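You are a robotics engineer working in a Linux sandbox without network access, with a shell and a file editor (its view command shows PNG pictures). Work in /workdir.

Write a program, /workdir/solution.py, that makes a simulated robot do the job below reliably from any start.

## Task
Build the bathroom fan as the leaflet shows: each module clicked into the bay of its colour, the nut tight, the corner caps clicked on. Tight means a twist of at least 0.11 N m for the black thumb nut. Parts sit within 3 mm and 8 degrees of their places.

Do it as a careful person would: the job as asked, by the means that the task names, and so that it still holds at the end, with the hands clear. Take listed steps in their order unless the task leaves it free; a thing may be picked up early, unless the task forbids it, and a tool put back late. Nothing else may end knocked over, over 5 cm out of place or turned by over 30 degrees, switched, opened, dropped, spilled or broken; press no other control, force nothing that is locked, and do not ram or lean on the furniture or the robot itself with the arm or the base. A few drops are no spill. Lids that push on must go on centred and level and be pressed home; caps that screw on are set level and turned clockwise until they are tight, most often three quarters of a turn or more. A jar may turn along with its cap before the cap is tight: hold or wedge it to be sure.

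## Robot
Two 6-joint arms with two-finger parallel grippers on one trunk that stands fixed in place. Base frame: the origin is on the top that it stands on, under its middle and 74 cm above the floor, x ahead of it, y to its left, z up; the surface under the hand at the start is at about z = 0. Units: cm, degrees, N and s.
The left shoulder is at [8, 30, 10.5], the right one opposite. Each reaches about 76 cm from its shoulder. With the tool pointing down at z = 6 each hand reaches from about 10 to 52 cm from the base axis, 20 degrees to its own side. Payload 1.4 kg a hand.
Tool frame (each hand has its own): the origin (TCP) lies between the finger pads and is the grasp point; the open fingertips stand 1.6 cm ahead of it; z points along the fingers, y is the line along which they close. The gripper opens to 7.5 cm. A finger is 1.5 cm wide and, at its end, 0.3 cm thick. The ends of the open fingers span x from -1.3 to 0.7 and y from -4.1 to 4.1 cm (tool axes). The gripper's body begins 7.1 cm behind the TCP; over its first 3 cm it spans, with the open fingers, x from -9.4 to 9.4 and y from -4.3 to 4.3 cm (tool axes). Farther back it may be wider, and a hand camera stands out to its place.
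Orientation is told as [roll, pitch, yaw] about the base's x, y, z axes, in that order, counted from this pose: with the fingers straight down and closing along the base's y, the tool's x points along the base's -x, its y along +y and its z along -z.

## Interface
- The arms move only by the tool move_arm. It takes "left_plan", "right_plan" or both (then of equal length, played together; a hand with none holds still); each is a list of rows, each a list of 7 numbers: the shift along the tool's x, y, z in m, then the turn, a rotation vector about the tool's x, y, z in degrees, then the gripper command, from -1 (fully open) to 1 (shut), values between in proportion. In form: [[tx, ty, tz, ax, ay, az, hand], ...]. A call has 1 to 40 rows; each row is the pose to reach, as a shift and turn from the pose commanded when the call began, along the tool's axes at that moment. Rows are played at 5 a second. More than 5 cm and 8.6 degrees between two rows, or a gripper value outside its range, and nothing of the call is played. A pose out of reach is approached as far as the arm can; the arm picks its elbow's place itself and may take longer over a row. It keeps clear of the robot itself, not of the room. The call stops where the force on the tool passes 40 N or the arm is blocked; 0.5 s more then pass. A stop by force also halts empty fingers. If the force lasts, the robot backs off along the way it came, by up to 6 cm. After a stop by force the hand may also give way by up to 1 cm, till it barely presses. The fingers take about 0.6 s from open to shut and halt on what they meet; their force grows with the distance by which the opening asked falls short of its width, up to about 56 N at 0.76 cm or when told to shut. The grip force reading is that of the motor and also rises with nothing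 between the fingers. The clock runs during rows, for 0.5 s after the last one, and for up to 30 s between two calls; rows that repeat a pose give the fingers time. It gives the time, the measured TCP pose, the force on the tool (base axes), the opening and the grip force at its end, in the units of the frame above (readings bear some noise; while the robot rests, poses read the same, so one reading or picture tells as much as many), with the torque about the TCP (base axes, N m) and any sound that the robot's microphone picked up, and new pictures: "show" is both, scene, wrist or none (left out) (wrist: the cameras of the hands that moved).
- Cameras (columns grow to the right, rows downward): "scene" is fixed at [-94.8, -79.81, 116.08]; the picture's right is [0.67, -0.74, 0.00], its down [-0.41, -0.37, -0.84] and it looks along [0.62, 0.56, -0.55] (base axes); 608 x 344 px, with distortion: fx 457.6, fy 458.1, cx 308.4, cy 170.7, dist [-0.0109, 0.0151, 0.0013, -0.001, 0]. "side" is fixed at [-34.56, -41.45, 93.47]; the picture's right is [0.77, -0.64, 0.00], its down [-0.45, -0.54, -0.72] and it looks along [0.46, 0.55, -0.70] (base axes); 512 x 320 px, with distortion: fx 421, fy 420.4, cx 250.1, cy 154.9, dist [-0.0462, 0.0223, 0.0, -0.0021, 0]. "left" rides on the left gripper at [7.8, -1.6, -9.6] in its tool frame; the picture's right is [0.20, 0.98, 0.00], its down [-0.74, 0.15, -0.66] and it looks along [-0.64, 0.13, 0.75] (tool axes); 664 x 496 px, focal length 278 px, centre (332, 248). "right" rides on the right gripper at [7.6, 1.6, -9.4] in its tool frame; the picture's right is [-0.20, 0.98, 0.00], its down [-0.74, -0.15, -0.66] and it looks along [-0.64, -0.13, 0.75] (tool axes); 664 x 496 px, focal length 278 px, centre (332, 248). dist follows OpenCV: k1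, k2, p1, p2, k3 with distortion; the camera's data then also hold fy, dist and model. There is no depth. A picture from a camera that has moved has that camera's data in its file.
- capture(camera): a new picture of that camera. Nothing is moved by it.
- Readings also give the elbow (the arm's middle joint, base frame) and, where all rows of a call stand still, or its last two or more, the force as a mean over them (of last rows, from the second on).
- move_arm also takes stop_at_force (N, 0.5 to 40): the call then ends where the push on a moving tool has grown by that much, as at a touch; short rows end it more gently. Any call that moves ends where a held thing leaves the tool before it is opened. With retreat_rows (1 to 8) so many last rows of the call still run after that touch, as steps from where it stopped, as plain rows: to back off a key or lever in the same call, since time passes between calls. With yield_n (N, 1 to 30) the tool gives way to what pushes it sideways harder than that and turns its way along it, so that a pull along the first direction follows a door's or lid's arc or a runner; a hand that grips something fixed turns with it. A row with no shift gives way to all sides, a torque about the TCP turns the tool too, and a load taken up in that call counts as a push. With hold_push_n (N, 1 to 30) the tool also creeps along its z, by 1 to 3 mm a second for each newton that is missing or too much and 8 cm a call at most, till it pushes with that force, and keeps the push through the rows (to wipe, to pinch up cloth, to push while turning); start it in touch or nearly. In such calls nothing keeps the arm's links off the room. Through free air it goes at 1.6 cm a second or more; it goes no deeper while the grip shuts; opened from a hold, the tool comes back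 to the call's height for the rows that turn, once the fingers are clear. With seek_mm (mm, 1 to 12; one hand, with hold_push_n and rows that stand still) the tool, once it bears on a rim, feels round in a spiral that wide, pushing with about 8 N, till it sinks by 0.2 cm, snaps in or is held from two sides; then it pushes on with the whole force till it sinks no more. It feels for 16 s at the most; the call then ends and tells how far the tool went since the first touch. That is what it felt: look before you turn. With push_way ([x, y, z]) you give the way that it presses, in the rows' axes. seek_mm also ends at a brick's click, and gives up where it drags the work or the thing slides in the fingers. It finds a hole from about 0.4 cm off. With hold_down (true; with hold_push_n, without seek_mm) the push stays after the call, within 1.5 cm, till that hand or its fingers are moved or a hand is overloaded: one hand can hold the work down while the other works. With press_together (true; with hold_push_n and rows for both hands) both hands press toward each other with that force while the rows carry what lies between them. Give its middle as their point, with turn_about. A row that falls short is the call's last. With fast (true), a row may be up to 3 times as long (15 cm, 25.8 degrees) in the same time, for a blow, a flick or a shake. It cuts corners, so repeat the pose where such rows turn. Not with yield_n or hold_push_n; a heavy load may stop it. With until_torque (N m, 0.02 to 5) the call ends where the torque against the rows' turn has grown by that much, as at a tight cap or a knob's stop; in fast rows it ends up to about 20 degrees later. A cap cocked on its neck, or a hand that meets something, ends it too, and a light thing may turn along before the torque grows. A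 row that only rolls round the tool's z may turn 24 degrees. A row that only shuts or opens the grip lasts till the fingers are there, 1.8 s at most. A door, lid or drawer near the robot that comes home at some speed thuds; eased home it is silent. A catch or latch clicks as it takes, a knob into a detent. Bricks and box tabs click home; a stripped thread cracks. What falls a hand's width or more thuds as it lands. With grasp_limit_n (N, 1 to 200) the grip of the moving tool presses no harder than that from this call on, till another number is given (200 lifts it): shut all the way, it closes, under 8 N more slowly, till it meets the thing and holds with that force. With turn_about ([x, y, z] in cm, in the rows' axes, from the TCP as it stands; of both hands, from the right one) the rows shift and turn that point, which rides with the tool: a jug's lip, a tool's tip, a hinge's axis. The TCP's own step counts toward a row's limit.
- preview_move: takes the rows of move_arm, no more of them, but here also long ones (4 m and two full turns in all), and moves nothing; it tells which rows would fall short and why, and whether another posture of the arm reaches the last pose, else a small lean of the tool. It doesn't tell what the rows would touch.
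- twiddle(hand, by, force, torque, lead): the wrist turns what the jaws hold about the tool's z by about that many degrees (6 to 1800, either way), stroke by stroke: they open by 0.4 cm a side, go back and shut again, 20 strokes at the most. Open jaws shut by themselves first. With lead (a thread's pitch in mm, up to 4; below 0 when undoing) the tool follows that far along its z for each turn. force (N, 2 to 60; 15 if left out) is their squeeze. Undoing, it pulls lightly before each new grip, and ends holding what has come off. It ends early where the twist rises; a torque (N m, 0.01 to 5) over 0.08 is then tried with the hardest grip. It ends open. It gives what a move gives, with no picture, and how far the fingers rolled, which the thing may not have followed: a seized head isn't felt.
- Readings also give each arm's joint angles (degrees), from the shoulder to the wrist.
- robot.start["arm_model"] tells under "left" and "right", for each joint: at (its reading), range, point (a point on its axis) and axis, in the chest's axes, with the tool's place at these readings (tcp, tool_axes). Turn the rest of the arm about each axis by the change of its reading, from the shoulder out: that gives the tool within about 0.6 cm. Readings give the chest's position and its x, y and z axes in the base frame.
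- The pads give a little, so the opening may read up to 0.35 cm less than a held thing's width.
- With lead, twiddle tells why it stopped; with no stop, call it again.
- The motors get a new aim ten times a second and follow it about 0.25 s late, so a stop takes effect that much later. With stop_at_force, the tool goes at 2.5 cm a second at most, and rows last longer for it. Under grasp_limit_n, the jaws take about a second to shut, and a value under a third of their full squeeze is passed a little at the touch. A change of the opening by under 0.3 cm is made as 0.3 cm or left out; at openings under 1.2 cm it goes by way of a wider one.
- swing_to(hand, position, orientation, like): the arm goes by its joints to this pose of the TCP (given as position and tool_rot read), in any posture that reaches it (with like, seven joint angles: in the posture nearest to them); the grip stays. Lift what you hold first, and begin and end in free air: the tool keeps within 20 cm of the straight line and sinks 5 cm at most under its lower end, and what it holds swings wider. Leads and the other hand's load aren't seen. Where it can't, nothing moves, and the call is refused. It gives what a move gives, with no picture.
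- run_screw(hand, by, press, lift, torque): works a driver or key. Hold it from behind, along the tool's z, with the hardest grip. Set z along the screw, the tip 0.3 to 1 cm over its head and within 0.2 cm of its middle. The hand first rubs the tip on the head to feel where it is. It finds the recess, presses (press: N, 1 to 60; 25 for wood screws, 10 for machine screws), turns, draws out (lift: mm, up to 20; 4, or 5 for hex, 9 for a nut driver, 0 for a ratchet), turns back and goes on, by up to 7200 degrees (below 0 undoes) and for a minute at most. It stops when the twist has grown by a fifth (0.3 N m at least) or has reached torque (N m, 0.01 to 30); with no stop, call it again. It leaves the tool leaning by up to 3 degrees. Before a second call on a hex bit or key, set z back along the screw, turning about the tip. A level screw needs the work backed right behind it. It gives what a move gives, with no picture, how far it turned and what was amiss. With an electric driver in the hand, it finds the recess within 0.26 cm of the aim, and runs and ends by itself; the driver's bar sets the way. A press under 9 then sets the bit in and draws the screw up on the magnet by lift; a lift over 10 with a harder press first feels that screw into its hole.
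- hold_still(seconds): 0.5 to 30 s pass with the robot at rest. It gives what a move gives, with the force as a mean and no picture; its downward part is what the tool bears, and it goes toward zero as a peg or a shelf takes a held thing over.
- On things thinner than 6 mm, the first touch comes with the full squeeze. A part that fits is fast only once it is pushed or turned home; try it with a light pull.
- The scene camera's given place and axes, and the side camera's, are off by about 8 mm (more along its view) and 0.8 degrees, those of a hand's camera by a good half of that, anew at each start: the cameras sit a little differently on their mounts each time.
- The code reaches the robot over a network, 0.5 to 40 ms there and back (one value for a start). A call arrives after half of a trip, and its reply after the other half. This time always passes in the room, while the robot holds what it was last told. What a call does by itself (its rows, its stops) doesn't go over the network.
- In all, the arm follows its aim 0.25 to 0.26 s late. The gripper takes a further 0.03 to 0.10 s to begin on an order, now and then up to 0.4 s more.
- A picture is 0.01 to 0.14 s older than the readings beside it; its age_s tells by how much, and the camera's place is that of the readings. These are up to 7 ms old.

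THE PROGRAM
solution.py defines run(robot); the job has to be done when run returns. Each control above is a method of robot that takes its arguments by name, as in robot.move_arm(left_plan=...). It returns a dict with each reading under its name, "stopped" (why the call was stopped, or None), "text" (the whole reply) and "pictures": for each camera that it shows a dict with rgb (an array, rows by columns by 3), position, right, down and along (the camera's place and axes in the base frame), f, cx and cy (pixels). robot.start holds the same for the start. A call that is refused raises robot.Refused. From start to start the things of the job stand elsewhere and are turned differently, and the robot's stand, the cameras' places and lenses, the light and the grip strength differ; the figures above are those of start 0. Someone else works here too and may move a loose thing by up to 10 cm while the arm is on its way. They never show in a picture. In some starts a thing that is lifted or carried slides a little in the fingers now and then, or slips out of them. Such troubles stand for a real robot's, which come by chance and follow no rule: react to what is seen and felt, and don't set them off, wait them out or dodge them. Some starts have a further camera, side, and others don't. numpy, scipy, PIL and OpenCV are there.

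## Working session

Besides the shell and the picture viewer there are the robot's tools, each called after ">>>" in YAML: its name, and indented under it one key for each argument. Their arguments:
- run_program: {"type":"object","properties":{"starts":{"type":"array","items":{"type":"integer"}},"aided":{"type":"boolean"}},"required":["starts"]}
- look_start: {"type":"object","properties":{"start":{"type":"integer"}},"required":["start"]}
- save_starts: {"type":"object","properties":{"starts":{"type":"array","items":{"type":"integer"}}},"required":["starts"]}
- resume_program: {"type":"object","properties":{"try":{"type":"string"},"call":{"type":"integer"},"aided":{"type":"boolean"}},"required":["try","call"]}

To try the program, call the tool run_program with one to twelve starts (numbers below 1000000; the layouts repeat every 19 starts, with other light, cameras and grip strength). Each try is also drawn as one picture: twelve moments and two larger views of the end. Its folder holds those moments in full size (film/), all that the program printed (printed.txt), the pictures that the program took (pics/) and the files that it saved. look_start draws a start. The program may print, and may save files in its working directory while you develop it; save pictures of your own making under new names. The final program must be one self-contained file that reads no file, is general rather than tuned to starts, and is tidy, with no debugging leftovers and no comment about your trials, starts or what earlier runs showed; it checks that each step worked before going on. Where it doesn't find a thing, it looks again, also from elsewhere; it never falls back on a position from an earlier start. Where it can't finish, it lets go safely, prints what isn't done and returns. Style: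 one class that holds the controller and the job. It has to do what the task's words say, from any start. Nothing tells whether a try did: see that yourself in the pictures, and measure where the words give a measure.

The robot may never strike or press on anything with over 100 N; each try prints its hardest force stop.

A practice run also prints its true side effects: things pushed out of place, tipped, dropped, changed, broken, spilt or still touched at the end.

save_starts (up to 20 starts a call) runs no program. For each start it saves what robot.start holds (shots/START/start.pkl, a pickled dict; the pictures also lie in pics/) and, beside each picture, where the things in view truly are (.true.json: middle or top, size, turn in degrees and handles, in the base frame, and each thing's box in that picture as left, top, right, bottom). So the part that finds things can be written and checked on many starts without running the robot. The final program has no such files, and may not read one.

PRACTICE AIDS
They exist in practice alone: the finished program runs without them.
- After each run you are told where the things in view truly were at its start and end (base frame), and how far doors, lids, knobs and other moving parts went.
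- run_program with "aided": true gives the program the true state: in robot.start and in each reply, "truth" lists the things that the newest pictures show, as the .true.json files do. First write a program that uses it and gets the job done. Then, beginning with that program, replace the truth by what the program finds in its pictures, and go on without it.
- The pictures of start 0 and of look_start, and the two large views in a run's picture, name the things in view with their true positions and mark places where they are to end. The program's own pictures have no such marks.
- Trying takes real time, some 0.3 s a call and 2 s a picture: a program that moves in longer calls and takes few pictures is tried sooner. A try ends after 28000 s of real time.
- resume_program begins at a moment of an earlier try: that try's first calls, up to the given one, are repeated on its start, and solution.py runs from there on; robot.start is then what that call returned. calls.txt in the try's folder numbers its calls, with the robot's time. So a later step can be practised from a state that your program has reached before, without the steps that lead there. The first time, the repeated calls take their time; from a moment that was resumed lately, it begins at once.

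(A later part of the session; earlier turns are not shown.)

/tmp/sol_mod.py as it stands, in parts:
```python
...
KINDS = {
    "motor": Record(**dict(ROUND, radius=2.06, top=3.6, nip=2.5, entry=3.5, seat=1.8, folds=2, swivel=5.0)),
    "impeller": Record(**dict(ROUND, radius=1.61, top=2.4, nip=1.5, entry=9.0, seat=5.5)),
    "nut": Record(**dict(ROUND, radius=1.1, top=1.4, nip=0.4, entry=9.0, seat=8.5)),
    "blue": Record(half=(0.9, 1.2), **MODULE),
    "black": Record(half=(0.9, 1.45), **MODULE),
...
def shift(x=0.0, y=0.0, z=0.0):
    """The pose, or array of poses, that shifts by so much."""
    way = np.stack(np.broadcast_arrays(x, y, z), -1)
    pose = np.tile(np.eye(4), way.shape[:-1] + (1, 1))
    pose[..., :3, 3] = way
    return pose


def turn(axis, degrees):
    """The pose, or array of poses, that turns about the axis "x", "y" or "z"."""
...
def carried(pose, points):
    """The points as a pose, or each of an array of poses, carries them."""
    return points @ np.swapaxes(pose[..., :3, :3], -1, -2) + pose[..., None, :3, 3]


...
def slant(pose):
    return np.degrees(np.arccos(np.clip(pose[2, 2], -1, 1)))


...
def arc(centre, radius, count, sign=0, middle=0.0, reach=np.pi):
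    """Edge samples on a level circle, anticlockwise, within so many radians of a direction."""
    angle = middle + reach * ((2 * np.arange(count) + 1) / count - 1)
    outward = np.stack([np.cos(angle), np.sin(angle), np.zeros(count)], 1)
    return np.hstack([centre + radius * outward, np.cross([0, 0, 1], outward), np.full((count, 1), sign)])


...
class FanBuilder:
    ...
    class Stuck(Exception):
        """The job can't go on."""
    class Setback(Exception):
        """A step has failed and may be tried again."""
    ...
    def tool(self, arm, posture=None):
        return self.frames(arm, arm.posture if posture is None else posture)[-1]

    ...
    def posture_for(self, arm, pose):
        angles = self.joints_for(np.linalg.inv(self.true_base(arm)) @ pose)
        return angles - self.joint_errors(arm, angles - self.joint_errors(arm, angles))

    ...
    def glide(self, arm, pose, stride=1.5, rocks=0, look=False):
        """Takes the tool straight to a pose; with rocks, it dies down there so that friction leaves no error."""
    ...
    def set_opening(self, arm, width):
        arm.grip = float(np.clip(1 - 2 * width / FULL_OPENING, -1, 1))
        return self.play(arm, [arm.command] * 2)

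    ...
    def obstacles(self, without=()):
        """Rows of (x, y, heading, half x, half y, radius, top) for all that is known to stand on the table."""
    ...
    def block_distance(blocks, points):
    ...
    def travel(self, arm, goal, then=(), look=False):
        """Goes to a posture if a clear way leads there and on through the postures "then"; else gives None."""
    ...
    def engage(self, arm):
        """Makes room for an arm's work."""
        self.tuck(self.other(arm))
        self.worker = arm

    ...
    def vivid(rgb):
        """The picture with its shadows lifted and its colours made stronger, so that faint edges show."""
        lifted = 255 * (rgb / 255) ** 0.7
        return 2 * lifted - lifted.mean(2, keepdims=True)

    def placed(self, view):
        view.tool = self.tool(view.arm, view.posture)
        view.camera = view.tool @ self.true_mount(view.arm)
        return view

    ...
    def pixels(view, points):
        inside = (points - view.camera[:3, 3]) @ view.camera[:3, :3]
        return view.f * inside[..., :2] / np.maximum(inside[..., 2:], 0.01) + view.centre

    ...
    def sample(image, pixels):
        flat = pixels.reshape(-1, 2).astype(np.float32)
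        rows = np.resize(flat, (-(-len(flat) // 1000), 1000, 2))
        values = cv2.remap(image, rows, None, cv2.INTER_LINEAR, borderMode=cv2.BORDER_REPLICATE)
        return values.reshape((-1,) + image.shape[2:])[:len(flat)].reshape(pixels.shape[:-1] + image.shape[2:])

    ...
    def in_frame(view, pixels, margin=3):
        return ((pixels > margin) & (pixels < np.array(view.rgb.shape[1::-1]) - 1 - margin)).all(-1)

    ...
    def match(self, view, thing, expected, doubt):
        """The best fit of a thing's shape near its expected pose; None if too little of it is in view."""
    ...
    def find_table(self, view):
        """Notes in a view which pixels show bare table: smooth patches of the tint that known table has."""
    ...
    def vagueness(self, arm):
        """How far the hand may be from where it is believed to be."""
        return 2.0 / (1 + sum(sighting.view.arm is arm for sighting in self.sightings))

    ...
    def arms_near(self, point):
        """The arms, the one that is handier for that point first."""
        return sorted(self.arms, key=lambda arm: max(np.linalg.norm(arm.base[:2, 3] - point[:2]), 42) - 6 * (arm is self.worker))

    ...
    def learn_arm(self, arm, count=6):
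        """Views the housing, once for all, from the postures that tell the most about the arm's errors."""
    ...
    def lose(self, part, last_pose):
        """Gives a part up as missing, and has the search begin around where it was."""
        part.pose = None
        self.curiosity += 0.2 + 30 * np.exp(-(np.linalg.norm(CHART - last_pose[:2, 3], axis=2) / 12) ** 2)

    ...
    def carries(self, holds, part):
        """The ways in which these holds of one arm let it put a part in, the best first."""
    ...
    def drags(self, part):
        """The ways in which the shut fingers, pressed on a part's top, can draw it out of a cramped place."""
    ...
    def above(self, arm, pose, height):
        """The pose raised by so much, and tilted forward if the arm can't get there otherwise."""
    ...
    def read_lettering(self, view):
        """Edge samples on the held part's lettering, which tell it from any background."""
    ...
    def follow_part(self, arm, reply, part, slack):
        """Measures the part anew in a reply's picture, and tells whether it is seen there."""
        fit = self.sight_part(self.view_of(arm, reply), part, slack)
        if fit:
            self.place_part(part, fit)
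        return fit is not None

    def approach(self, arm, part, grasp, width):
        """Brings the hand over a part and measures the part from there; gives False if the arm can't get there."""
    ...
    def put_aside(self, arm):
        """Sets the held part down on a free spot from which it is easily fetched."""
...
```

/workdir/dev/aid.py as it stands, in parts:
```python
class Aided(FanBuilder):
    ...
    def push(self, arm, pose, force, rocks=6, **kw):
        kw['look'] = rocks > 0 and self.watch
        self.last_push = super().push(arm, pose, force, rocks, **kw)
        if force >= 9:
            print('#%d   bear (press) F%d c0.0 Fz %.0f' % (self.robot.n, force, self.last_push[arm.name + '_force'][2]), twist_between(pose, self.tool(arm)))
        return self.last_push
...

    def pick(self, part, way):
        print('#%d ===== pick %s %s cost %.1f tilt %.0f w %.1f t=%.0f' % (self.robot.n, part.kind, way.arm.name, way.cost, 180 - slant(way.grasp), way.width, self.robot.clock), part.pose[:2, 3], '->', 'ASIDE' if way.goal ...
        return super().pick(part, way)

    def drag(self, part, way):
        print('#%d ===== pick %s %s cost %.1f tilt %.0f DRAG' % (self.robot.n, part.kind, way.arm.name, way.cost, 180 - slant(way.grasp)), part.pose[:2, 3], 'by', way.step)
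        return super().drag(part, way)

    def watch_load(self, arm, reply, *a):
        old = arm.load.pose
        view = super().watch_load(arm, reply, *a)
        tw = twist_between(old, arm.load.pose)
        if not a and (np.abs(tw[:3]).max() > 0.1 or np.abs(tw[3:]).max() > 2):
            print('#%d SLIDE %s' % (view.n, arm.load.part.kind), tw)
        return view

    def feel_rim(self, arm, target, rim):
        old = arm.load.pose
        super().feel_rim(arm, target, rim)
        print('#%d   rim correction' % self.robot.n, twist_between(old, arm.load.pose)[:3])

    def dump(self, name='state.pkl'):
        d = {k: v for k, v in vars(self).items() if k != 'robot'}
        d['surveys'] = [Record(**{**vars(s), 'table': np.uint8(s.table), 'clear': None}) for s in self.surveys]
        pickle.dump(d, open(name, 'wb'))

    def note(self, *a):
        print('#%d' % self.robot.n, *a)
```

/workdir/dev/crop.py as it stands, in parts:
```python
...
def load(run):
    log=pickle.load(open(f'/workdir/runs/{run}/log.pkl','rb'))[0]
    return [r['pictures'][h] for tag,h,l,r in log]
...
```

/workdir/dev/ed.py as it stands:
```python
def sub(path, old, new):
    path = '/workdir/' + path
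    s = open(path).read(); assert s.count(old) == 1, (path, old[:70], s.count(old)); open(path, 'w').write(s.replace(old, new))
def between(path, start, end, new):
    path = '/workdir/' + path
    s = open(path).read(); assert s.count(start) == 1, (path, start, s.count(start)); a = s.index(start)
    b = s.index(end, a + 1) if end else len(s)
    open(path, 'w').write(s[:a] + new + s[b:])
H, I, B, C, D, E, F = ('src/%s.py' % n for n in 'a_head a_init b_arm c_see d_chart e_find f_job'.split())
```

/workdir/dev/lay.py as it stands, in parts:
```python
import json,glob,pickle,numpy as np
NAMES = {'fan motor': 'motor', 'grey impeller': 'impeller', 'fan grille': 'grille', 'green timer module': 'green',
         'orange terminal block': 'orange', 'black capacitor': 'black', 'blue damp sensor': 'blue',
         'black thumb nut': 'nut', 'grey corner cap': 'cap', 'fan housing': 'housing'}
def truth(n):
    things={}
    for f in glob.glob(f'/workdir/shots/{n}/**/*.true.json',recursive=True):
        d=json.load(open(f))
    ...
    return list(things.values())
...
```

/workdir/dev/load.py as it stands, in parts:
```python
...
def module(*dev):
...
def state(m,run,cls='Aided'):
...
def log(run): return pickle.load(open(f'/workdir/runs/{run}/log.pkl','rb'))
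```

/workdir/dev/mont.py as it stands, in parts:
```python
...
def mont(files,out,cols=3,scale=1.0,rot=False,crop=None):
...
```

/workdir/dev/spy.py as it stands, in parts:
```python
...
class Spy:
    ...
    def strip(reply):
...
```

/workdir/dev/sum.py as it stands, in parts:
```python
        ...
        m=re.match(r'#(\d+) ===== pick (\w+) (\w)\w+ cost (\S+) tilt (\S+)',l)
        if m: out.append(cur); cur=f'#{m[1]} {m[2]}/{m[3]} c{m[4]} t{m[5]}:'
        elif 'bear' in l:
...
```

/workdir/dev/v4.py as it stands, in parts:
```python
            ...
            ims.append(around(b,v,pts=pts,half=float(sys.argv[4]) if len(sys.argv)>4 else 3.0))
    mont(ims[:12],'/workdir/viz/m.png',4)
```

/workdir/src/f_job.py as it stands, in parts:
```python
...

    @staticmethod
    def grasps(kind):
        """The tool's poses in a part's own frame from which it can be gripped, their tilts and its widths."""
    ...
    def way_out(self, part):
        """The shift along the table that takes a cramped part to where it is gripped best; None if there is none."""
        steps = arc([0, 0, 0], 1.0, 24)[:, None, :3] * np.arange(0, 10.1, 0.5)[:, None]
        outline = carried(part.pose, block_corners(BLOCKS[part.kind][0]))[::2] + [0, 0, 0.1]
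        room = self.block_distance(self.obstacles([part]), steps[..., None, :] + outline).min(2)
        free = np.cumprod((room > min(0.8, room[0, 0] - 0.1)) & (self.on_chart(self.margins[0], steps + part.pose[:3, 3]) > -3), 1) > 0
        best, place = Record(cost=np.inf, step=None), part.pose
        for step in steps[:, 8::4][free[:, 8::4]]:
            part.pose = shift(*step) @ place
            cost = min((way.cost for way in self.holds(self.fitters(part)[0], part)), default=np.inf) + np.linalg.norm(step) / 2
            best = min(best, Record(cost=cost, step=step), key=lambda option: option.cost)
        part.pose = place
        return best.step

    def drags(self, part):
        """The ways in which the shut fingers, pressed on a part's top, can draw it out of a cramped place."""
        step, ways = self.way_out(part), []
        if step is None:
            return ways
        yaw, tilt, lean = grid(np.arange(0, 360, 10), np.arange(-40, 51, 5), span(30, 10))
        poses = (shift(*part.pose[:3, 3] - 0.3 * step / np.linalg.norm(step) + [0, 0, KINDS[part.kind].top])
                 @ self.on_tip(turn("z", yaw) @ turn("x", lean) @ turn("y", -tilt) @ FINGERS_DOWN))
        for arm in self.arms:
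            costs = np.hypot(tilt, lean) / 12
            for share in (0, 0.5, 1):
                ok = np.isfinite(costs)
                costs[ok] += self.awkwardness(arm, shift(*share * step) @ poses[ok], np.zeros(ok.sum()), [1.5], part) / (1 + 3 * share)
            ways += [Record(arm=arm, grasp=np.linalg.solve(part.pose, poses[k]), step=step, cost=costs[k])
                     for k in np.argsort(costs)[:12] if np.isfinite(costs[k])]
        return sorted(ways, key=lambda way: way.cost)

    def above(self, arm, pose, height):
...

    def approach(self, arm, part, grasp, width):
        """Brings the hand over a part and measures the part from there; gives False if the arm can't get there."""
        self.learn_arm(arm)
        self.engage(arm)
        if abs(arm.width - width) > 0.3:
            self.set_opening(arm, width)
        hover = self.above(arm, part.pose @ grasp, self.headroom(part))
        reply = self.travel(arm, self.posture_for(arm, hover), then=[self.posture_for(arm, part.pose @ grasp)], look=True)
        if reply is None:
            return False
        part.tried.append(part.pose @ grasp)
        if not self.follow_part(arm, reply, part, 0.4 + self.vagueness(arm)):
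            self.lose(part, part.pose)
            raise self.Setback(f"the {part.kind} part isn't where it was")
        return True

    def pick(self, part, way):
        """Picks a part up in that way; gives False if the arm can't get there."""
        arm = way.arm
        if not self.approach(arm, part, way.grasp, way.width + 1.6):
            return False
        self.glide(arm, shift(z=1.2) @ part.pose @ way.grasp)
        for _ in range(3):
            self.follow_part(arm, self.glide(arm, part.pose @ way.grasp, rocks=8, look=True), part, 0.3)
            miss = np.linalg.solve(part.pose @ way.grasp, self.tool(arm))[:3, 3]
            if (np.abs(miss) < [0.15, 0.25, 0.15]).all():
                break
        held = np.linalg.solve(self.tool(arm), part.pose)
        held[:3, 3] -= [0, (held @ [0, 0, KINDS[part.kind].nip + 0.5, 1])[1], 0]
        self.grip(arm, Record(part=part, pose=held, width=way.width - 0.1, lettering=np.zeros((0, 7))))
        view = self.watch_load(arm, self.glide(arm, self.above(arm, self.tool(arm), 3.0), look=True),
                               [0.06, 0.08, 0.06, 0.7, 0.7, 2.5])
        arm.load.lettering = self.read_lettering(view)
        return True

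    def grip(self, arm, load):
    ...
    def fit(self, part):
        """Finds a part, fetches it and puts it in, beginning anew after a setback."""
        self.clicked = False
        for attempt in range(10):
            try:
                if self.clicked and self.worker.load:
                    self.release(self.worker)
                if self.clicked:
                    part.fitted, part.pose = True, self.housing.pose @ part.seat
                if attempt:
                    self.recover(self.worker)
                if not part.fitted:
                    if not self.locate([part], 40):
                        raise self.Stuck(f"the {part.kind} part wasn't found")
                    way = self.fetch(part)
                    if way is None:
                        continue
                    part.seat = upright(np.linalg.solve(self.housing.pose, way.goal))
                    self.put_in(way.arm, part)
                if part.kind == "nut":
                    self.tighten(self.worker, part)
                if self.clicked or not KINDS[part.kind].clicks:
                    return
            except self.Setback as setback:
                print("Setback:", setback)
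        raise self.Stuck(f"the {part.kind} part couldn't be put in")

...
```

```bash
cd /workdir; python3 dev/sum.py 032 80 | cut -c1-1500; tail -22 runs/032_start3/dev.txt | cut -c1-180
```

```text
032_start1 survey:28 | #46 motor/l c2.6 t10:~.o..P | #70 impeller/l c2.8 t5: [Setback: the impeller part isn't where it was]  | #77 impeller/l c1.0 t0:....P | #99 nut/l c0.8 t0:..P | #425 blue/r c4.6 t46: | #443 blue/r c5.4 t44: | #443 blue/r c5.7 t48: | #443 blue/r c5.9 t32: | #443 blue/r c6.3 t22: | #443 blue/r c6.3 t28: | #443 blue/r c6.3 t21: | #443 blue/r c6.4 t46: | #443 blue/r c6.5 t40: | #443 blue/r c6.5 t25: | #443 blue/r c6.7 t44: | #443 blue/r c6.7 t28: | #443 blue/l c8.5 t15: | #447 blue/l c8.5 t20: | #466 blue/l c11.0 t10:..oPP!P | #490 black/l c0.6 t0:.~.ooP!P | #515 orange/l c1.2 t0:...!P | #535 green/l c4.9 t0:...P!P | #558 grille/l c1.2 t0:.oo.P | #581 cap/l c4.2 t5:.o..!P | #602 cap/l c3.4 t5:.o.!P | #622 cap/l c3.4 t5:...!P | #640 cap/l c3.4 t5:..!P [DONE t=1243] 
032_start2 survey:32 | #68 motor/l c2.2 t10:.o.P | #88 impeller/l c0.4 t0:....P | #108 nut/l c0.1 t0:.~.P | #434 blue/l c3.0 t15:..PPPP! | #457 black/l c0.2 t0:..P!P | #478 orange/l c1.9 t0:...PP!P [#500 heard: pop] ! | #502 green/l c1.0 t0:..PP!P | #523 grille/l c1.1 t0:..P | #545 cap/l c11.4 t5:.o.!P | #565 cap/l c4.0 t0:..!P | #584 cap/l c6.3 t5:..!P | #601 cap/r c11.2 t31: | #619 cap/r c11.4 t31: | #619 cap/r c11.6 t36: | #619 cap/r c12.7 t41: | #620 cap/r c13.9 t27: | #620 cap/r c14.5 t45: | #620 cap/r c14.7 t41: | #620 cap/r c14.9 t36: | #620 cap/r c14.9 t45: | #620 cap/l c15.0 t27: | #641 cap/l c4.0 t5:..!P [DONE t=1236] 
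032_start3 survey:24 | #46 motor/l c2.4 t10:.o.P | #65 impeller/l c2.4 t5:....P | #87 nut/l c0.1 t0:..P | #414 blue/l c0.3 t0:..PP!P | #434 black/l c2.2 t0:.~.oo.PPPP!P | #467 orange/l c2.1 t5:.~.ooP!P | #493 green/l c2.0 t0:..P!P | #514 grille/l c1.8 t5:.o.P | #534 cap/l c13.6 t10:. | #548 cap/l c5.6 t5:..!P | #566 cap/l c8.5 t25: [Setback: the cap part isn't where it was]  | #577 cap/r c6.2 t25: [ValueError: matmul: Input operand 0 does not have enough dimensions (has 0, gufu] 
032_start4 survey:16 | #36 motor/l c1.8 t10:.o.P | #58 impeller/l c0.0 t0:.o...P | #78 nut/l c0.8 t0:..P | #405 blue/l c0.8 t0:...PP!P | #427 black/l c0.4 t0:...P!P | #450 orange/l c1.8 t0:..ooPPPPP!P | #484 green/l c0.7 t0: | #500 green/l c13.9 t0: | #502 green/l c14.2 t0: | #503 green/l c15.2 t5: | #504 green/l c15.5 t5: | #505 green/l c16.3 t10: | #506 green/l c16.6 t10: | #507 green/l c17.0 t5: | #508 green/l c17.2 t15: | #509 green/l c0.6 t0: | #527 green/l c11.3 t0:...PP!P | #549 grille/l c0.1 t0:.o.P | #570 cap/l c5.7 t0:...!P | #591 cap/l c5.9 t0:...!P | #609 cap/l c2.8 t0:...!P | #627 cap/l c2.8 t0:...!P [DONE t=1213] 
032_start5 survey:20 | #38 motor/l c1.9 t10:..P | #57 impeller/l c4.4 t25:...P | #74 nut/l c1.3 t0:..P | #400 blue/l c0.9 t0:...PP!P | #423 black/l c7.8 t30:..P!P | #447 orange/r c5.0 t20:..oP!P | #484 green/r c1.6 t5:...P!P | #506 grille/r c7.5 t25:..P | #527 cap/l c4.7 t10:.o!P | #550 cap/l c9.2 t30: | #551 cap/l c9.4 t30: | #551 cap/l c9.6 t30: | #551 cap/l c9.7 t25: | #551 cap/l c9.9 t25: | #551 cap/l c10.3 t25: | #551 cap/l c10.5 t20:..!P | #574 cap/l c5.1 t10:..!P | #594 cap/l c5.5 t20:..!P [DONE t=1200] 
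032_start9 survey:16 | #37 motor/r c1.9 t10:~..P | #57 impeller/r c5.5 t30:....P | #79 nut/r c20.8 t30: | #81 nut/r c21.8 t30: | #82 nut/r c3.6 t22: | #99 nut/r c6.2 t30:..P | #427 blue/r c2.5 t0: [Setback: the blue part isn't where it was]  | #435 blue/r c2.2 t10:..o.PP!P | #458 black/r c3.3 t15:.~.o.P!P | #481 orange/r c0.7 t0:..o.PP!P | #504 green/r c1.7 t5:...P!P | #526 grille/r c0.4 t0:.o.P | #544 cap/r c3.5 t0:.o.!P | #563 cap/r c2.7 t0:.o.!P | #582 cap/r c4.3 t0:.oo.!P | #603 cap/r c2.7 t0:...!P [DONE t=1171] 
    ~~~~^^^^^^^^
  File "solution.py", line 1940, in main
    b.build()
    ~~~~~~~^^
  File "solution.py", line 1767, in build
    self.fit(part)
    ~~~~~~~~^^^^^^
  File "solution.py", line 1734, in fit
    way = self.fetch(part)
  File "solution.py", line 1538, in fetch
    if (way.cost < 22) == cheap and self.pick(part, way):
                                    ~~~~~~~~~^^^^^^^^^^^
  File "solution.py", line 1896, in pick
    return super().pick(part, way)
           ~~~~~~~~~~~~^^^^^^^^^^^
  File "solution.py", line 1429, in pick
    if not self.approach(arm, part, way.grasp, way.width + 1.6):
           ~~~~~~~~~~~~~^^^^^^^^^^^^^^^^^^^^^^^^^^^^^^^^^^^^^^^
  File "solution.py", line 1416, in approach
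    hover = self.above(arm, part.pose @ grasp, self.headroom(part))
                            ~~~~~~~~~~^~~~~~~
ValueError: matmul: Input operand 0 does not have enough dimensions (has 0, gufunc core with signature (n?,k),(k,m?)->(n?,m?) requires 1)
```

```bash
cd /workdir; cat > dev/seg.py <<'E'
#!/usr/bin/env python3
"""seg.py RUN lo hi [width]: dev.txt between two calls, without failed fits"""
import sys,re
lo,hi=int(sys.argv[2]),int(sys.argv[3]); n=0; w=int(sys.argv[4]) if len(sys.argv)>4 else 150
for l in open(f'/workdir/runs/{sys.argv[1]}/dev.txt'):
    m=re.match(r'\s*#(\d+)',l)
    if m: n=int(m[1])
    if lo<=n<=hi and 'twist' not in l: print(re.sub(r'\s+',' ',l.strip())[:w])
E
python3 dev/seg.py 032_start1 424 468 | grep -v "housing q\|pick blue right cost [56]" | head -50; echo; python3 dev/seg.py 032_start2 490 502
```

```text
#425 ===== pick blue right cost 4.6 tilt 46 DRAG [ 0.59 19.42] by [ 2.3 -5.54 0. ]
#431 fingers q 0.97 [ 0.67 0.09 -0.14 -0.35 0.12 0.15]
#431 survey right [73. 30. 53. 82. 4. 62.] cam [26. 1. 26.] miss []
#434 fingers q 1.00 [ 0.68 0.08 -0.15 -0.39 -0.04 0.16]
#434 survey right [ 47. 12. 100. 55. 24. -81.] cam [18. 5. 24.] miss []
#436 fingers q 1.00 [ 0.68 0.1 -0.15 -0.32 0.08 0.18]
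#436 survey right [ 68. 45. 31. 69. -12. -109.] cam [18. 27. 30.] miss []
#438 survey right [ 72. -2. 102. 47. -1. -97.] cam [ 5. 9. 28.] miss []
#440 survey right [ 49. 40. 55. 80. 19. -80.] cam [24. 13. 24.] miss []
#442 survey right [ 61. 41. 28. 67. 15. -42.] cam [16. 12. 31.] miss []
#443 ===== pick blue left cost 8.5 tilt 15 DRAG [ 0.59 19.42] by [ 2.3 -5.54 0. ]
#447 ===== pick blue left cost 8.5 tilt 20 DRAG [ 0.59 19.42] by [ 2.3 -5.54 0. ]
#450 blue q1.00 n34 off -0.27 0.29 -0.00 0.0 0.0 -0.0
#451 blue q1.00 n33 off 0.10 -0.06 0.02 0.1 -0.0 0.7
#464 survey left [-72. -22. 111. 82. -3. -14.] cam [ 8. 24. 25.] miss ['blue']
#466 survey left [-87. -5. 117. 78. -3. -27.] cam [10. 19. 21.] miss ['blue']
#466 blue q0.55 n26 off 0.22 0.06 -0.00 0.0 -0.0 -36.9
#466 blue q0.85 n40 off -0.17 0.03 0.01 0.0 -0.0 21.0
#466 blue q0.85 n40 off -0.17 0.03 0.01 0.0 -0.0 -8.9
#466 blue q0.85 n40 off -0.17 0.02 0.01 0.0 -0.0 -38.7
#466 blue q0.64 n30 off 0.22 0.00 -0.02 -0.0 0.0 21.4
#466 blue q0.60 n28 off 0.15 0.10 -0.01 0.0 0.0 -9.3
FOUND blue q0.85 err [-0.17 0.02] z 0.01 yaw err 0.4
#466 ===== pick blue left cost 11.0 tilt 10 w 1.8 t=804 [ 2.26 15.33] -> [26.56 18.92 7.4 ]

#491 bear orange h0.15 F2 c0.0 -> Fz 3 at [-0.13 0.15 0.29] ('true h 0.5', 90.0, 0)
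#492 rim correction [ 0.11 -0.02 -0.16]
#493 orange q0.90 n73 off -0.01 0.01 -0.00 -0.0 -0.1 0.0
#493 orange q0.95 n77 off -0.03 0.03 0.05 0.6 -1.0 0.2
#493 housing q0.80 n109 off -0.09 0.01 -0.01 -0.1 -0.5 -0.1
#494 orange q0.95 n77 off -0.00 0.00 0.01 -0.0 -0.1 -0.0
#494 orange q0.96 n78 off -0.04 0.01 0.06 0.4 -0.6 0.1
#494 housing q0.74 n86 off -0.10 -0.01 -0.03 -0.3 -0.5 -0.2
#495 bear orange h0.15 F2 c0.0 -> Fz 2 at [0.08 0.1 0.16] ('true h 0.1', 90.0, 1)
#496 bear orange h0.00 F3 c0.0 -> Fz 6 at [0.05 0.13 0.14] ('true h 0.1', 90.0, 1)
#497 bear (press) F9 c0.0 Fz 12 [ 0.14 -0.05 0.09 0.04 -0.35 0.04]
#498 bear (press) F14 c0.0 Fz 14 [ 0.18 -0.04 0.04 0.15 -0.15 0.14]
#499 move_arm: heard: snap
#499 bear (press) F19 c0.0 Fz 20 [ 0.2 -0.02 0.03 0.24 -0.15 0.24]
#500 move_arm: heard: pop
#501 move_arm: heard: snap
#502 ===== pick green left cost 1.0 tilt 0 w 1.8 t=896 [12.31 13.96] -> [32.62 25.07 7.4 ]
```

```bash
cd /workdir; python3 dev/seg.py 032_start3 565 600 | grep -v "housing q" | head -30; grep FOUND runs/032_start3/dev.txt; python3 dev/seg.py 032_start1 70 77| head; python3 dev/seg.py 032_start9 427 435 | head -20; cat > dev/pic.py <<'E'
"""pic.py RUN:n,n RUN:n [scale] -> viz/m.png"""
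from v4 import *
ims=[]; sc=0.7
for a in sys.argv[1:]:
    if ':' not in a: sc=float(a); continue
    run,ns=a.split(':'); ns=list(map(int,ns.split(',')))
    b=state(m,run)
    for v in b.kept:
        if v.n in ns:
            im=cv2.imdecode(v.png,1)[...,::-1].copy(); im=im[::-1,::-1].copy(); cv2.putText(im,str(v.n),(5,20),0,0.7,(0,0,255),2); ims.append(cv2.resize(im,None,fx=sc,fy=sc))
    del b
mont(ims[:9],'/workdir/viz/m.png',3)
E
```

```text
#566 ===== pick cap left cost 8.5 tilt 25 w 1.6 t=1039 [ 39.5 -12.75] -> [19.94 18.77 9.8 ]
#569 cap q0.05 n3 off 1.44 -0.12 0.21 -0.0 0.0 0.0
Setback: the cap part isn't where it was
#572 survey left [-59. 49. 47. 75. -6. -32.] cam [27. -2. 13.] miss ['cap']
#572 cap q0.34 n20 off 0.91 -1.55 0.09 0.0 -0.0 -0.0
#572 cap q0.00 n0 off 0.83 -2.29 0.06 0.0 0.0 -0.0
#577 survey right [ 16. 8. 96. 70. -9. -23.] cam [ 26. -19. 20.] miss ['cap', 'cap']
#577 cap q0.93 n54 off 0.35 0.03 -0.05 -1.1 -2.2 0.0
FOUND cap q0.93 err [0.36 0.05] z -0.04
#577 cap q0.86 n50 off 0.11 -0.32 -0.19 -0.9 -1.9 0.8
FOUND cap q0.86 err [ 0.1 -0.26] z -0.13
#577 ===== pick cap right cost 6.2 tilt 25 w 1.6 t=1057 [ 39.89 -12.28] -> [19.94 18.77 9.8 ]
#579 fingers q 1.00 [ 0.24 -0.2 -0.3 -0.38 -0.19 0.15]
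#579 survey right [ 66. 44. 37. 76. -0. -77.] cam [14. 19. 25.] miss []
#581 fingers q 0.95 [ 0.22 -0.21 -0.28 -0.42 -0.11 0.13]
#581 survey right [ 73. 41. 40. 76. -16. -48.] cam [11. 13. 22.] miss ['cap', 'cap']
#583 fingers q 1.00 [ 0.22 -0.2 -0.27 -0.4 -0.11 0.18]
#583 survey right [ 69. 37. 47. 69. -15. -62.] cam [13. 16. 23.] miss ['cap', 'cap']
#585 survey right [ 63. 44. 38. 81. 15. -100.] cam [17. 21. 29.] miss ['cap', 'cap']
#587 survey right [ 68. 46. 30. 70. -12. -109.] cam [19. 26. 30.] miss ['cap', 'cap']
#590 survey right [ 74. 11. 76. 81. -8. -109.] cam [ 8. 11. 29.] miss ['cap', 'cap']
Traceback (most recent call last):
File "solution.py", line 1930, in run
main(b, spy)
~~~~^^^^^^^^
File "solution.py", line 1940, in main
b.build()
~~~~~~~^^
File "solution.py", line 1767, in build
self.fit(part)
   FOUND cap q0.95 err [-0.01  0.29] z 0.00 
   FOUND grille q0.95 err [-0.19  0.18] z 0.01 yaw err -0.4
   FOUND green q0.90 err [-0.14 -0.07] z -0.04 yaw err 0.4
   FOUND orange q0.98 err [-0.04 -0.26] z 0.02 yaw err -0.7
   FOUND blue q1.00 err [ 0.05 -0.22] z -0.03 yaw err -0.2
   FOUND nut q0.88 err [0.12 0.11] z 0.02 
   FOUND cap q0.88 err [-0.1  -0.42] z 0.10 
   FOUND cap q0.84 err [-0.22 -0.37] z 0.04 
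   FOUND black q0.92 err [0.01 0.13] z -0.04 yaw err -0.2
   FOUND cap q0.98 err [0.44 0.99] z 0.13 
   FOUND cap q0.98 err [0.32 0.37] z -0.00 
   FOUND motor q0.76 err [0.07 0.43] z 0.07 yaw err 2.1
   FOUND impeller q1.00 err [-0.04  0.71] z 0.04 
   FOUND cap q0.93 err [0.36 0.05] z -0.04 
   FOUND cap q0.86 err [ 0.1  -0.26] z -0.13 
#70 ===== pick impeller left cost 2.8 tilt 5 w 3.2 t=139 [22.18 70.96] -> [26.66 25.01 5.5 ]
#72 impeller q0.38 n22 off -0.39 -0.93 -0.11 0.0 -0.0 -0.0
Setback: the impeller part isn't where it was
#75 survey left [59. 7. 81. 80. 15. 22.] cam [20. 47. 26.] miss ['impeller']
#77 survey left [67. 23. 85. 60. 5. 42.] cam [26. 57. 16.] miss ['impeller']
#77 impeller q0.97 n56 off -0.42 0.26 0.00 0.2 0.0 -7.8
FOUND impeller q0.97 err [-0.42 0.26] z 0.00
#77 ===== pick impeller left cost 1.0 tilt 0 w 3.2 t=152 [31.33 67.36] -> [26.66 25.01 5.5 ]
#427 ===== pick blue right cost 2.5 tilt 0 w 2.4 t=729 [ 12.61 -21.08] -> [ 23.23 -25.65 7.4 ]
#430 blue q0.12 n6 off -0.70 1.19 -0.01 -0.0 -0.0 -0.5
Setback: the blue part isn't where it was
#433 survey right [ 22. -17. 113. 82. 10. 46.] cam [ 18. -33. 24.] miss ['blue']
#435 survey right [ 36. -22. 125. 62. 19. 38.] cam [ 17. -27. 17.] miss ['blue']
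#435 blue q0.82 n27 off -0.26 0.14 0.01 0.0 -0.0 22.5
#435 blue q0.85 n28 off -0.26 0.14 0.01 0.0 -0.0 -7.3
#435 blue q0.85 n28 off -0.26 0.14 0.01 -0.0 -0.0 -37.2
#435 blue q0.72 n23 off -0.63 0.32 0.00 0.0 -0.0 24.1
#435 blue q0.75 n24 off -0.63 0.32 0.00 -0.0 0.0 -5.6
#435 blue q0.00 not in view
FOUND blue q0.85 err [-0.26 0.14] z 0.01 yaw err 0.4
#435 ===== pick blue right cost 2.2 tilt 10 w 1.8 t=742 [ 10.22 -16.36] -> [ 23.23 -25.65 7.4 ]
```

```bash
cd /workdir/dev; python3 pic.py 032_start3:569,572,581 0.8
```

```text
(no output)
```

View /workdir/viz/m.png

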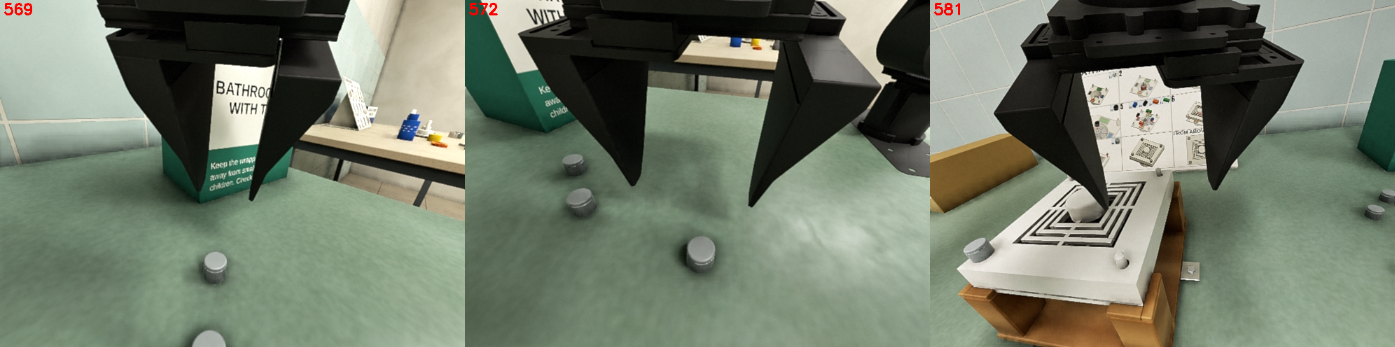

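```bash
cd /workdir/dev; python3 - <<'E'
from ed import *
sub(F,"+ np.linalg.norm(step) / 2","+ np.linalg.norm(step) / 4")
sub(F,'''Record(arm=arm, grasp=np.linalg.solve(part.pose, poses[k]), step=step, cost=costs[k])
                     for k in np.argsort(costs)[:12] if np.isfinite(costs[k])]
        return sorted(ways, key=lambda way: way.cost)
''','''Record(arm=arm, grasp=np.linalg.solve(part.pose, poses[k]), width=0, step=step, cost=costs[k])
                     for k in np.argsort(costs)[:12] if np.isfinite(costs[k])]
        return ways

    def fitters(self, part):
        """The arms that reach a part's seat, the handier one first."""
        seat = (self.housing.pose @ part.seat)[:3, 3]
        return [arm for k, arm in enumerate(self.arms_near(seat)) if k == 0 or np.linalg.norm(seat[:2] - arm.base[:2, 3]) < 54]

    def ways(self, part):
        """The ways to put a part in, to put it aside to a better place or to drag it there, the best first."""
        def in_order(ways):
            return sorted(ways, key=lambda way: way.cost + 3 * (way.arm is not self.worker))

        ways = []
        for arm in self.arms:
            holds = self.holds(arm, part)
            if any(arm is fitter for fitter in self.fitters(part)):
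                ways += self.carries(holds, part)[:8]
            ways += [Record(**dict(vars(hold), cost=hold.cost + 10 + 10 * part.moves)) for hold in holds[:5]]
        yield from in_order(way for way in ways if way.cost < 22)
        yield from in_order(self.drags(part))
        yield from in_order(way for way in ways if way.cost >= 22)
''')
between(F,'''    def approach(self''','''        self.glide(arm, shift(z=1.2) @ part.pose @ way.grasp)
        for _''','''    def approach(self, part, way):
        """Brings the hand over a part and measures the part from there; gives False if the arm can't get there."""
        arm, pose, opening = way.arm, part.pose @ way.grasp, way.width and way.width + 1.6
        self.engage(arm)
        if abs(arm.width - opening) > 0.3:
            self.set_opening(arm, opening)
        hover = self.above(arm, pose, self.headroom(part))
        reply = self.travel(arm, self.posture_for(arm, hover), then=[self.posture_for(arm, pose)], look=True)
        if reply is None:
            return False
        part.tried.append(pose)
        if not any(self.follow_part(arm, reply, part, slack + self.vagueness(arm)) for slack in (0.4, 1.2)):
            self.lose(part, part.pose)
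            raise self.Setback(f"the {part.kind} part isn't where it was")
        return True

    def pick(self, part, way):
        """Picks up the part that the hand hovers over."""
        arm = way.arm
''')
sub(F,'''        arm.load.lettering = self.read_lettering(view)
        return True
''','''        arm.load.lettering = self.read_lettering(view)
''')
between(F,'''    def drag(self, part, way):''','''    @staticmethod
    def headroom''','''    def drag(self, part, way):
        """Draws the part that the hand hovers over along the table."""
        arm = way.arm
        self.follow_part(arm, self.glide(arm, shift(z=1.2) @ part.pose @ way.grasp, rocks=8, look=True), part, 0.3)
        touch = part.pose @ way.grasp
        self.glide(arm, shift(z=0.4) @ touch, rocks=6)
        self.push(arm, touch, 4)
        touch[2, 3] = self.tool(arm)[2, 3]
        for share in np.linspace(0, 1, 7)[1:]:
            self.push(arm, shift(*share * way.step) @ touch, 4, rocks=0)
        self.glide(arm, self.above(arm, self.tool(arm), 4.0))
        self.lose(part, shift(*way.step) @ part.pose)

    def fetch(self, part):
        """Picks a part up so that it can be put in, and gives the way; None if something else had to be done first."""
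        for way in self.ways(part):
            if not way.arm.known:
                return self.learn_arm(way.arm)
            if self.approach(part, way):
                if not way.width:
                    return self.drag(part, way)
                self.pick(part, way)
                return self.put_aside(way.arm) if way.goal is None else way
        raise self.Stuck(f"no arm can get the {part.kind} part to its place")

''')
sub(F,"for attempt in range(10):","for attempt in range(12):")
between('dev/aid.py','''    def pick(self, part, way):''','''    def watch_load''','''    def approach(self, part, way):
        line = '#%d ===== pick %s %s cost %.1f tilt %.0f w %.1f t=%.0f' % (self.robot.n, part.kind, way.arm.name, way.cost, 180 - slant(way.grasp), way.width, self.robot.clock)
        line += ' %s -> %s' % (part.pose[:2, 3], 'DRAG %s' % way.step if not way.width else 'ASIDE' if way.goal is None else way.goal[:3, 3])
        try:
            ok = True
            ok = super().approach(part, way)
        finally:
            print(line if ok else line.replace('===== pick', 'noway'))
        return ok

''')
sub('dev/sum.py',"""cur=f'#{m[1]} {m[2]}/{m[3]} c{m[4]} t{m[5]}:'""","""cur=f'#{m[1]} {m[2][:3]}/{m[3]}{float(m[4]):.0f}t{m[5]}'+('DRAG' if 'DRAG' in l else 'ASIDE' if 'ASIDE' in l else '')+':'
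        elif 'noway' in l: cur+='x'""")
E
./go.sh job; cat v1.py load.py | head -40
cat > ds.py <<'E'
"""ds.py RUNDIR...: survey views with truth -> /workdir/viz/ds/*.pkl"""
from v4 import *
import os,glob
from lay import NAMES
os.makedirs('/workdir/viz/ds',exist_ok=True)
for run in sys.argv[1:]:
    b=state(m,run); log=pickle.load(open(f'/workdir/runs/{run}/log.pkl','rb'))
    h=next(t for e in log if isinstance(e[2],dict) for t in e[2].get('truth') or [] if t['name']=='fan housing')
    to=b.housing.pose@np.linalg.inv(shift(*h['centre'][:2])@turn('z',h['yaw']))
    keep=[]
    for v in b.kept:
        if v.survey:
            b.placed(v)
            v.things=[(NAMES[t['name']],to@shift(*t['centre'][:2],t['foot_top_z'][0])@turn('z',t['yaw'])) for t in v.truth or [] if t['name'] in NAMES]
            keep.append(v)
    b.kept=keep; b.surveys=[]
    pickle.dump(vars(b),open(f'/workdir/viz/ds/{run}.pkl','wb')); print(run,len(keep))
E
python3 ds.py 032_start{1,2,3,4,5,9}
```

```text
1949 lines
from load import *
m=module('spy','aid'); globals().update({k:v for k,v in vars(m).items() if not k.startswith('__')})
from mont import mont
def crop(b,v,pose,kind,size=300,gamma=0.7,pts=None,pad=6):
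    c=np.vstack([block_corners(k) for k in BLOCKS[kind]])
    px=b.pixels(v,carried(pose,c)); mid=(px.min(0)+px.max(0))/2; h=(px.max(0)-px.min(0)).max()/2+pad; k=size/2/h
    M=np.array([[-k,0,size/2+k*mid[0]],[0,-k,size/2+k*mid[1]]])
    im=cv2.warpAffine((255*(v.rgb[...,::-1]/255.)**gamma).astype(np.uint8),M,(size,size),flags=cv2.INTER_CUBIC)
    if pts is not None:
        for p in b.pixels(v,carried(pose,pts))@M[:,:2].T+M[:,2]: cv2.circle(im,tuple(np.round(p*8).astype(int)),6,(0,0,255),-1,cv2.LINE_AA,3)
    return im
def ready(b,v):
    v.rgb=(v.rgb if hasattr(v,'rgb') else v.image).astype(np.float32); v.image=b.vivid(v.rgb); return b.placed(v)
def views(run,kinds):
    b=state(m,run)
    for v in b.kept:
        if v.tag is not None and v.tag.kind in kinds:
            yield b,ready(b,v)
if __name__=='__main__':
    ims=[]
    for run in ('013_start0','013_start2'):
        ims+=[crop(b,v,v.tag.pose,v.tag.kind) for b,v in views(run,sys.argv[2:])][::int(sys.argv[1])]
    mont(ims,'/workdir/viz/m.png',4)
import sys,pickle,glob,numpy as np,importlib.util,types
sys.path.insert(0,'/workdir/dev')
def module(*dev):
    text='\n'.join(open(f).read() for f in sorted(glob.glob('/workdir/src/*.py')))
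    for f in dev: text+='\n\n'+open(f'/workdir/dev/{f}.py').read()
    open('/tmp/sol_mod.py','w').write(text)
    spec=importlib.util.spec_from_file_location('sol_mod','/tmp/sol_mod.py'); m=importlib.util.module_from_spec(spec); sys.modules['sol_mod']=m; spec.loader.exec_module(m); return m
def state(m,run,cls='Aided'):
    b=object.__new__(getattr(m,cls)); vars(b).update(pickle.load(open(f'/workdir/runs/{run}/state.pkl','rb'))); return b
def log(run): return pickle.load(open(f'/workdir/runs/{run}/log.pkl','rb'))
032_start1 28
032_start2 32
032_start3 24
032_start4 16
032_start5 20
032_start9 16
```

```bash
cd /workdir/dev; cat > dsl.py <<'E'
from load import *
m=module(); globals().update({k:v for k,v in vars(m).items() if not k.startswith('__')})
from mont import mont
np.set_printoptions(precision=2,suppress=True,linewidth=200)
def each(pattern='*'):
    for f in sorted(glob.glob(f'/workdir/viz/ds/{pattern}.pkl')):
        b=object.__new__(FanBuilder); vars(b).update(pickle.load(open(f,'rb')))
        for p in b.parts: p.pose,p.fitted=None,False
        b.name=f.split('/')[-1][:-4]
        for v in b.kept:
            v=Record(**vars(v)); v.rgb=cv2.imdecode(v.png,1).astype(np.float32); v.image=b.vivid(v.rgb); b.placed(v); b.find_table(v)
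            yield b,v
def visible(b,v,kind,pose):
    if pose[2,3]>0.5 or kind=='housing': return False
    pts=carried(pose,np.array([[0,0,KINDS[kind].top*.7]])); px=b.pixels(v,pts)
    if not b.in_frame(v,px,12).all() or b.sample(np.float32(v.clear),px)[0]<0.9: return False
    line=pts+(v.camera[:3,3]-pts)*np.linspace(0.02,1,60)[:,None]
    return b.block_distance(b.obstacles(),line).min()>0.3
E
cat > st1.py <<'E'
from dsl import *
import collections
S=collections.defaultdict(list); T=[]; crops=collections.defaultdict(list)
for b,v in each():
    if v.table_tint is None: print('no tint',b.name,v.n); continue
    T.append(np.r_[v.table_tint])
    for kind,pose in v.things:
        if visible(b,v,kind,pose) and np.linalg.norm(pose[:3,3]-v.camera[:3,3])<48:
            r={'grille':6.5,'impeller':1.3,'motor':1.3}.get(kind,0.45)
            pts=carried(pose,arc([0,0,KINDS[kind].top*0.6],r,12)[:,:3]); t=b.sample(v.tints,b.pixels(v,pts))
            S[kind].append(np.r_[np.median(t,0)-v.table_tint,np.median(t,0)])
            c=b.pixels(v,pts).mean(0); h=(KINDS[kind].radius+max(KINDS[kind].half)+2+6*(kind=='grille')+2*(kind=='impeller'))*v.f/np.linalg.norm(pose[:3,3]-v.camera[:3,3]); k=40/h
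            crops[kind].append(cv2.warpAffine(v.rgb[...,::-1].astype(np.uint8),np.array([[-k,0,40+k*c[0]],[0,-k,40+k*c[1]]]),(80,80)))
print('table',np.percentile(T,[2,50,98],0).T.tolist().__repr__()[:0],np.percentile(T,[2,50,98],0).T)
for k,s in S.items():
    p=np.percentile(s,[3,50,97],0).T; print('%9s'%k,len(s),'rel',*p[:3],' abs',*p[3:])
mont([c[int(i)] for c in crops.values() for i in np.linspace(0,len(c)-1,16)],'/workdir/viz/m.png',16)
E
python3 st1.py
```

```text
table  [[ 4.65  4.97  5.27]
 [ 0.11  0.15  0.19]
 [-0.04 -0.01  0.03]]
    green 36 rel [-0.56  0.26  0.55] [-0.03  0.08  0.59] [-0.01  0.01  0.03]  abs [4.47 5.17 5.38] [0.12 0.23 0.74] [-0.01  0.    0.04]
    motor 19 rel [-0.61 -0.05  0.52] [-0.13 -0.09 -0.01] [-0.    0.04  0.05]  abs [4.28 4.89 5.4 ] [0.   0.07 0.14] [-0.01  0.02  0.06]
   orange 37 rel [-0.73 -0.21  0.24] [-0.11 -0.01  0.14] [0.29 0.68 1.03]  abs [4.19 4.75 5.26] [0.04 0.13 0.29] [0.31 0.7  1.04]
    black 43 rel [-1.69 -0.84  0.2 ] [-0.15 -0.13 -0.08] [-0.    0.02  0.04]  abs [3.32 4.12 5.01] [-0.    0.02  0.06] [-0.03  0.01  0.06]
      cap 175 rel [-0.53 -0.    0.38] [-0.13 -0.11  0.02] [-0.02 -0.01  0.  ]  abs [4.39 4.9  5.41] [0.   0.04 0.17] [-0.05 -0.02  0.02]
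     blue 34 rel [-1.25 -0.26  0.24] [-0.18 -0.12  0.04] [-0.91 -0.5  -0.13]  abs [3.62 4.7  5.17] [-0.01  0.03  0.21] [-0.94 -0.49 -0.16]
      nut 34 rel [-1.89 -1.36 -0.38] [-0.15 -0.12  0.01] [-0.01  0.    0.04]  abs [3.1  3.49 4.5 ] [-0.01  0.04  0.17] [-0.03 -0.01  0.07]
 impeller 15 rel [-0.89 -0.54  0.13] [-0.13 -0.11 -0.08] [-0.03 -0.02 -0.01]  abs [4.15 4.53 5.1 ] [-0.    0.04  0.07] [-0.06 -0.04  0.01]
   grille 24 rel [0.25 0.47 0.7 ] [-0.16 -0.13 -0.1 ] [-0.02  0.02  0.05]  abs [5.17 5.44 5.55] [0.01 0.02 0.03] [-0.01  0.01  0.03]
```

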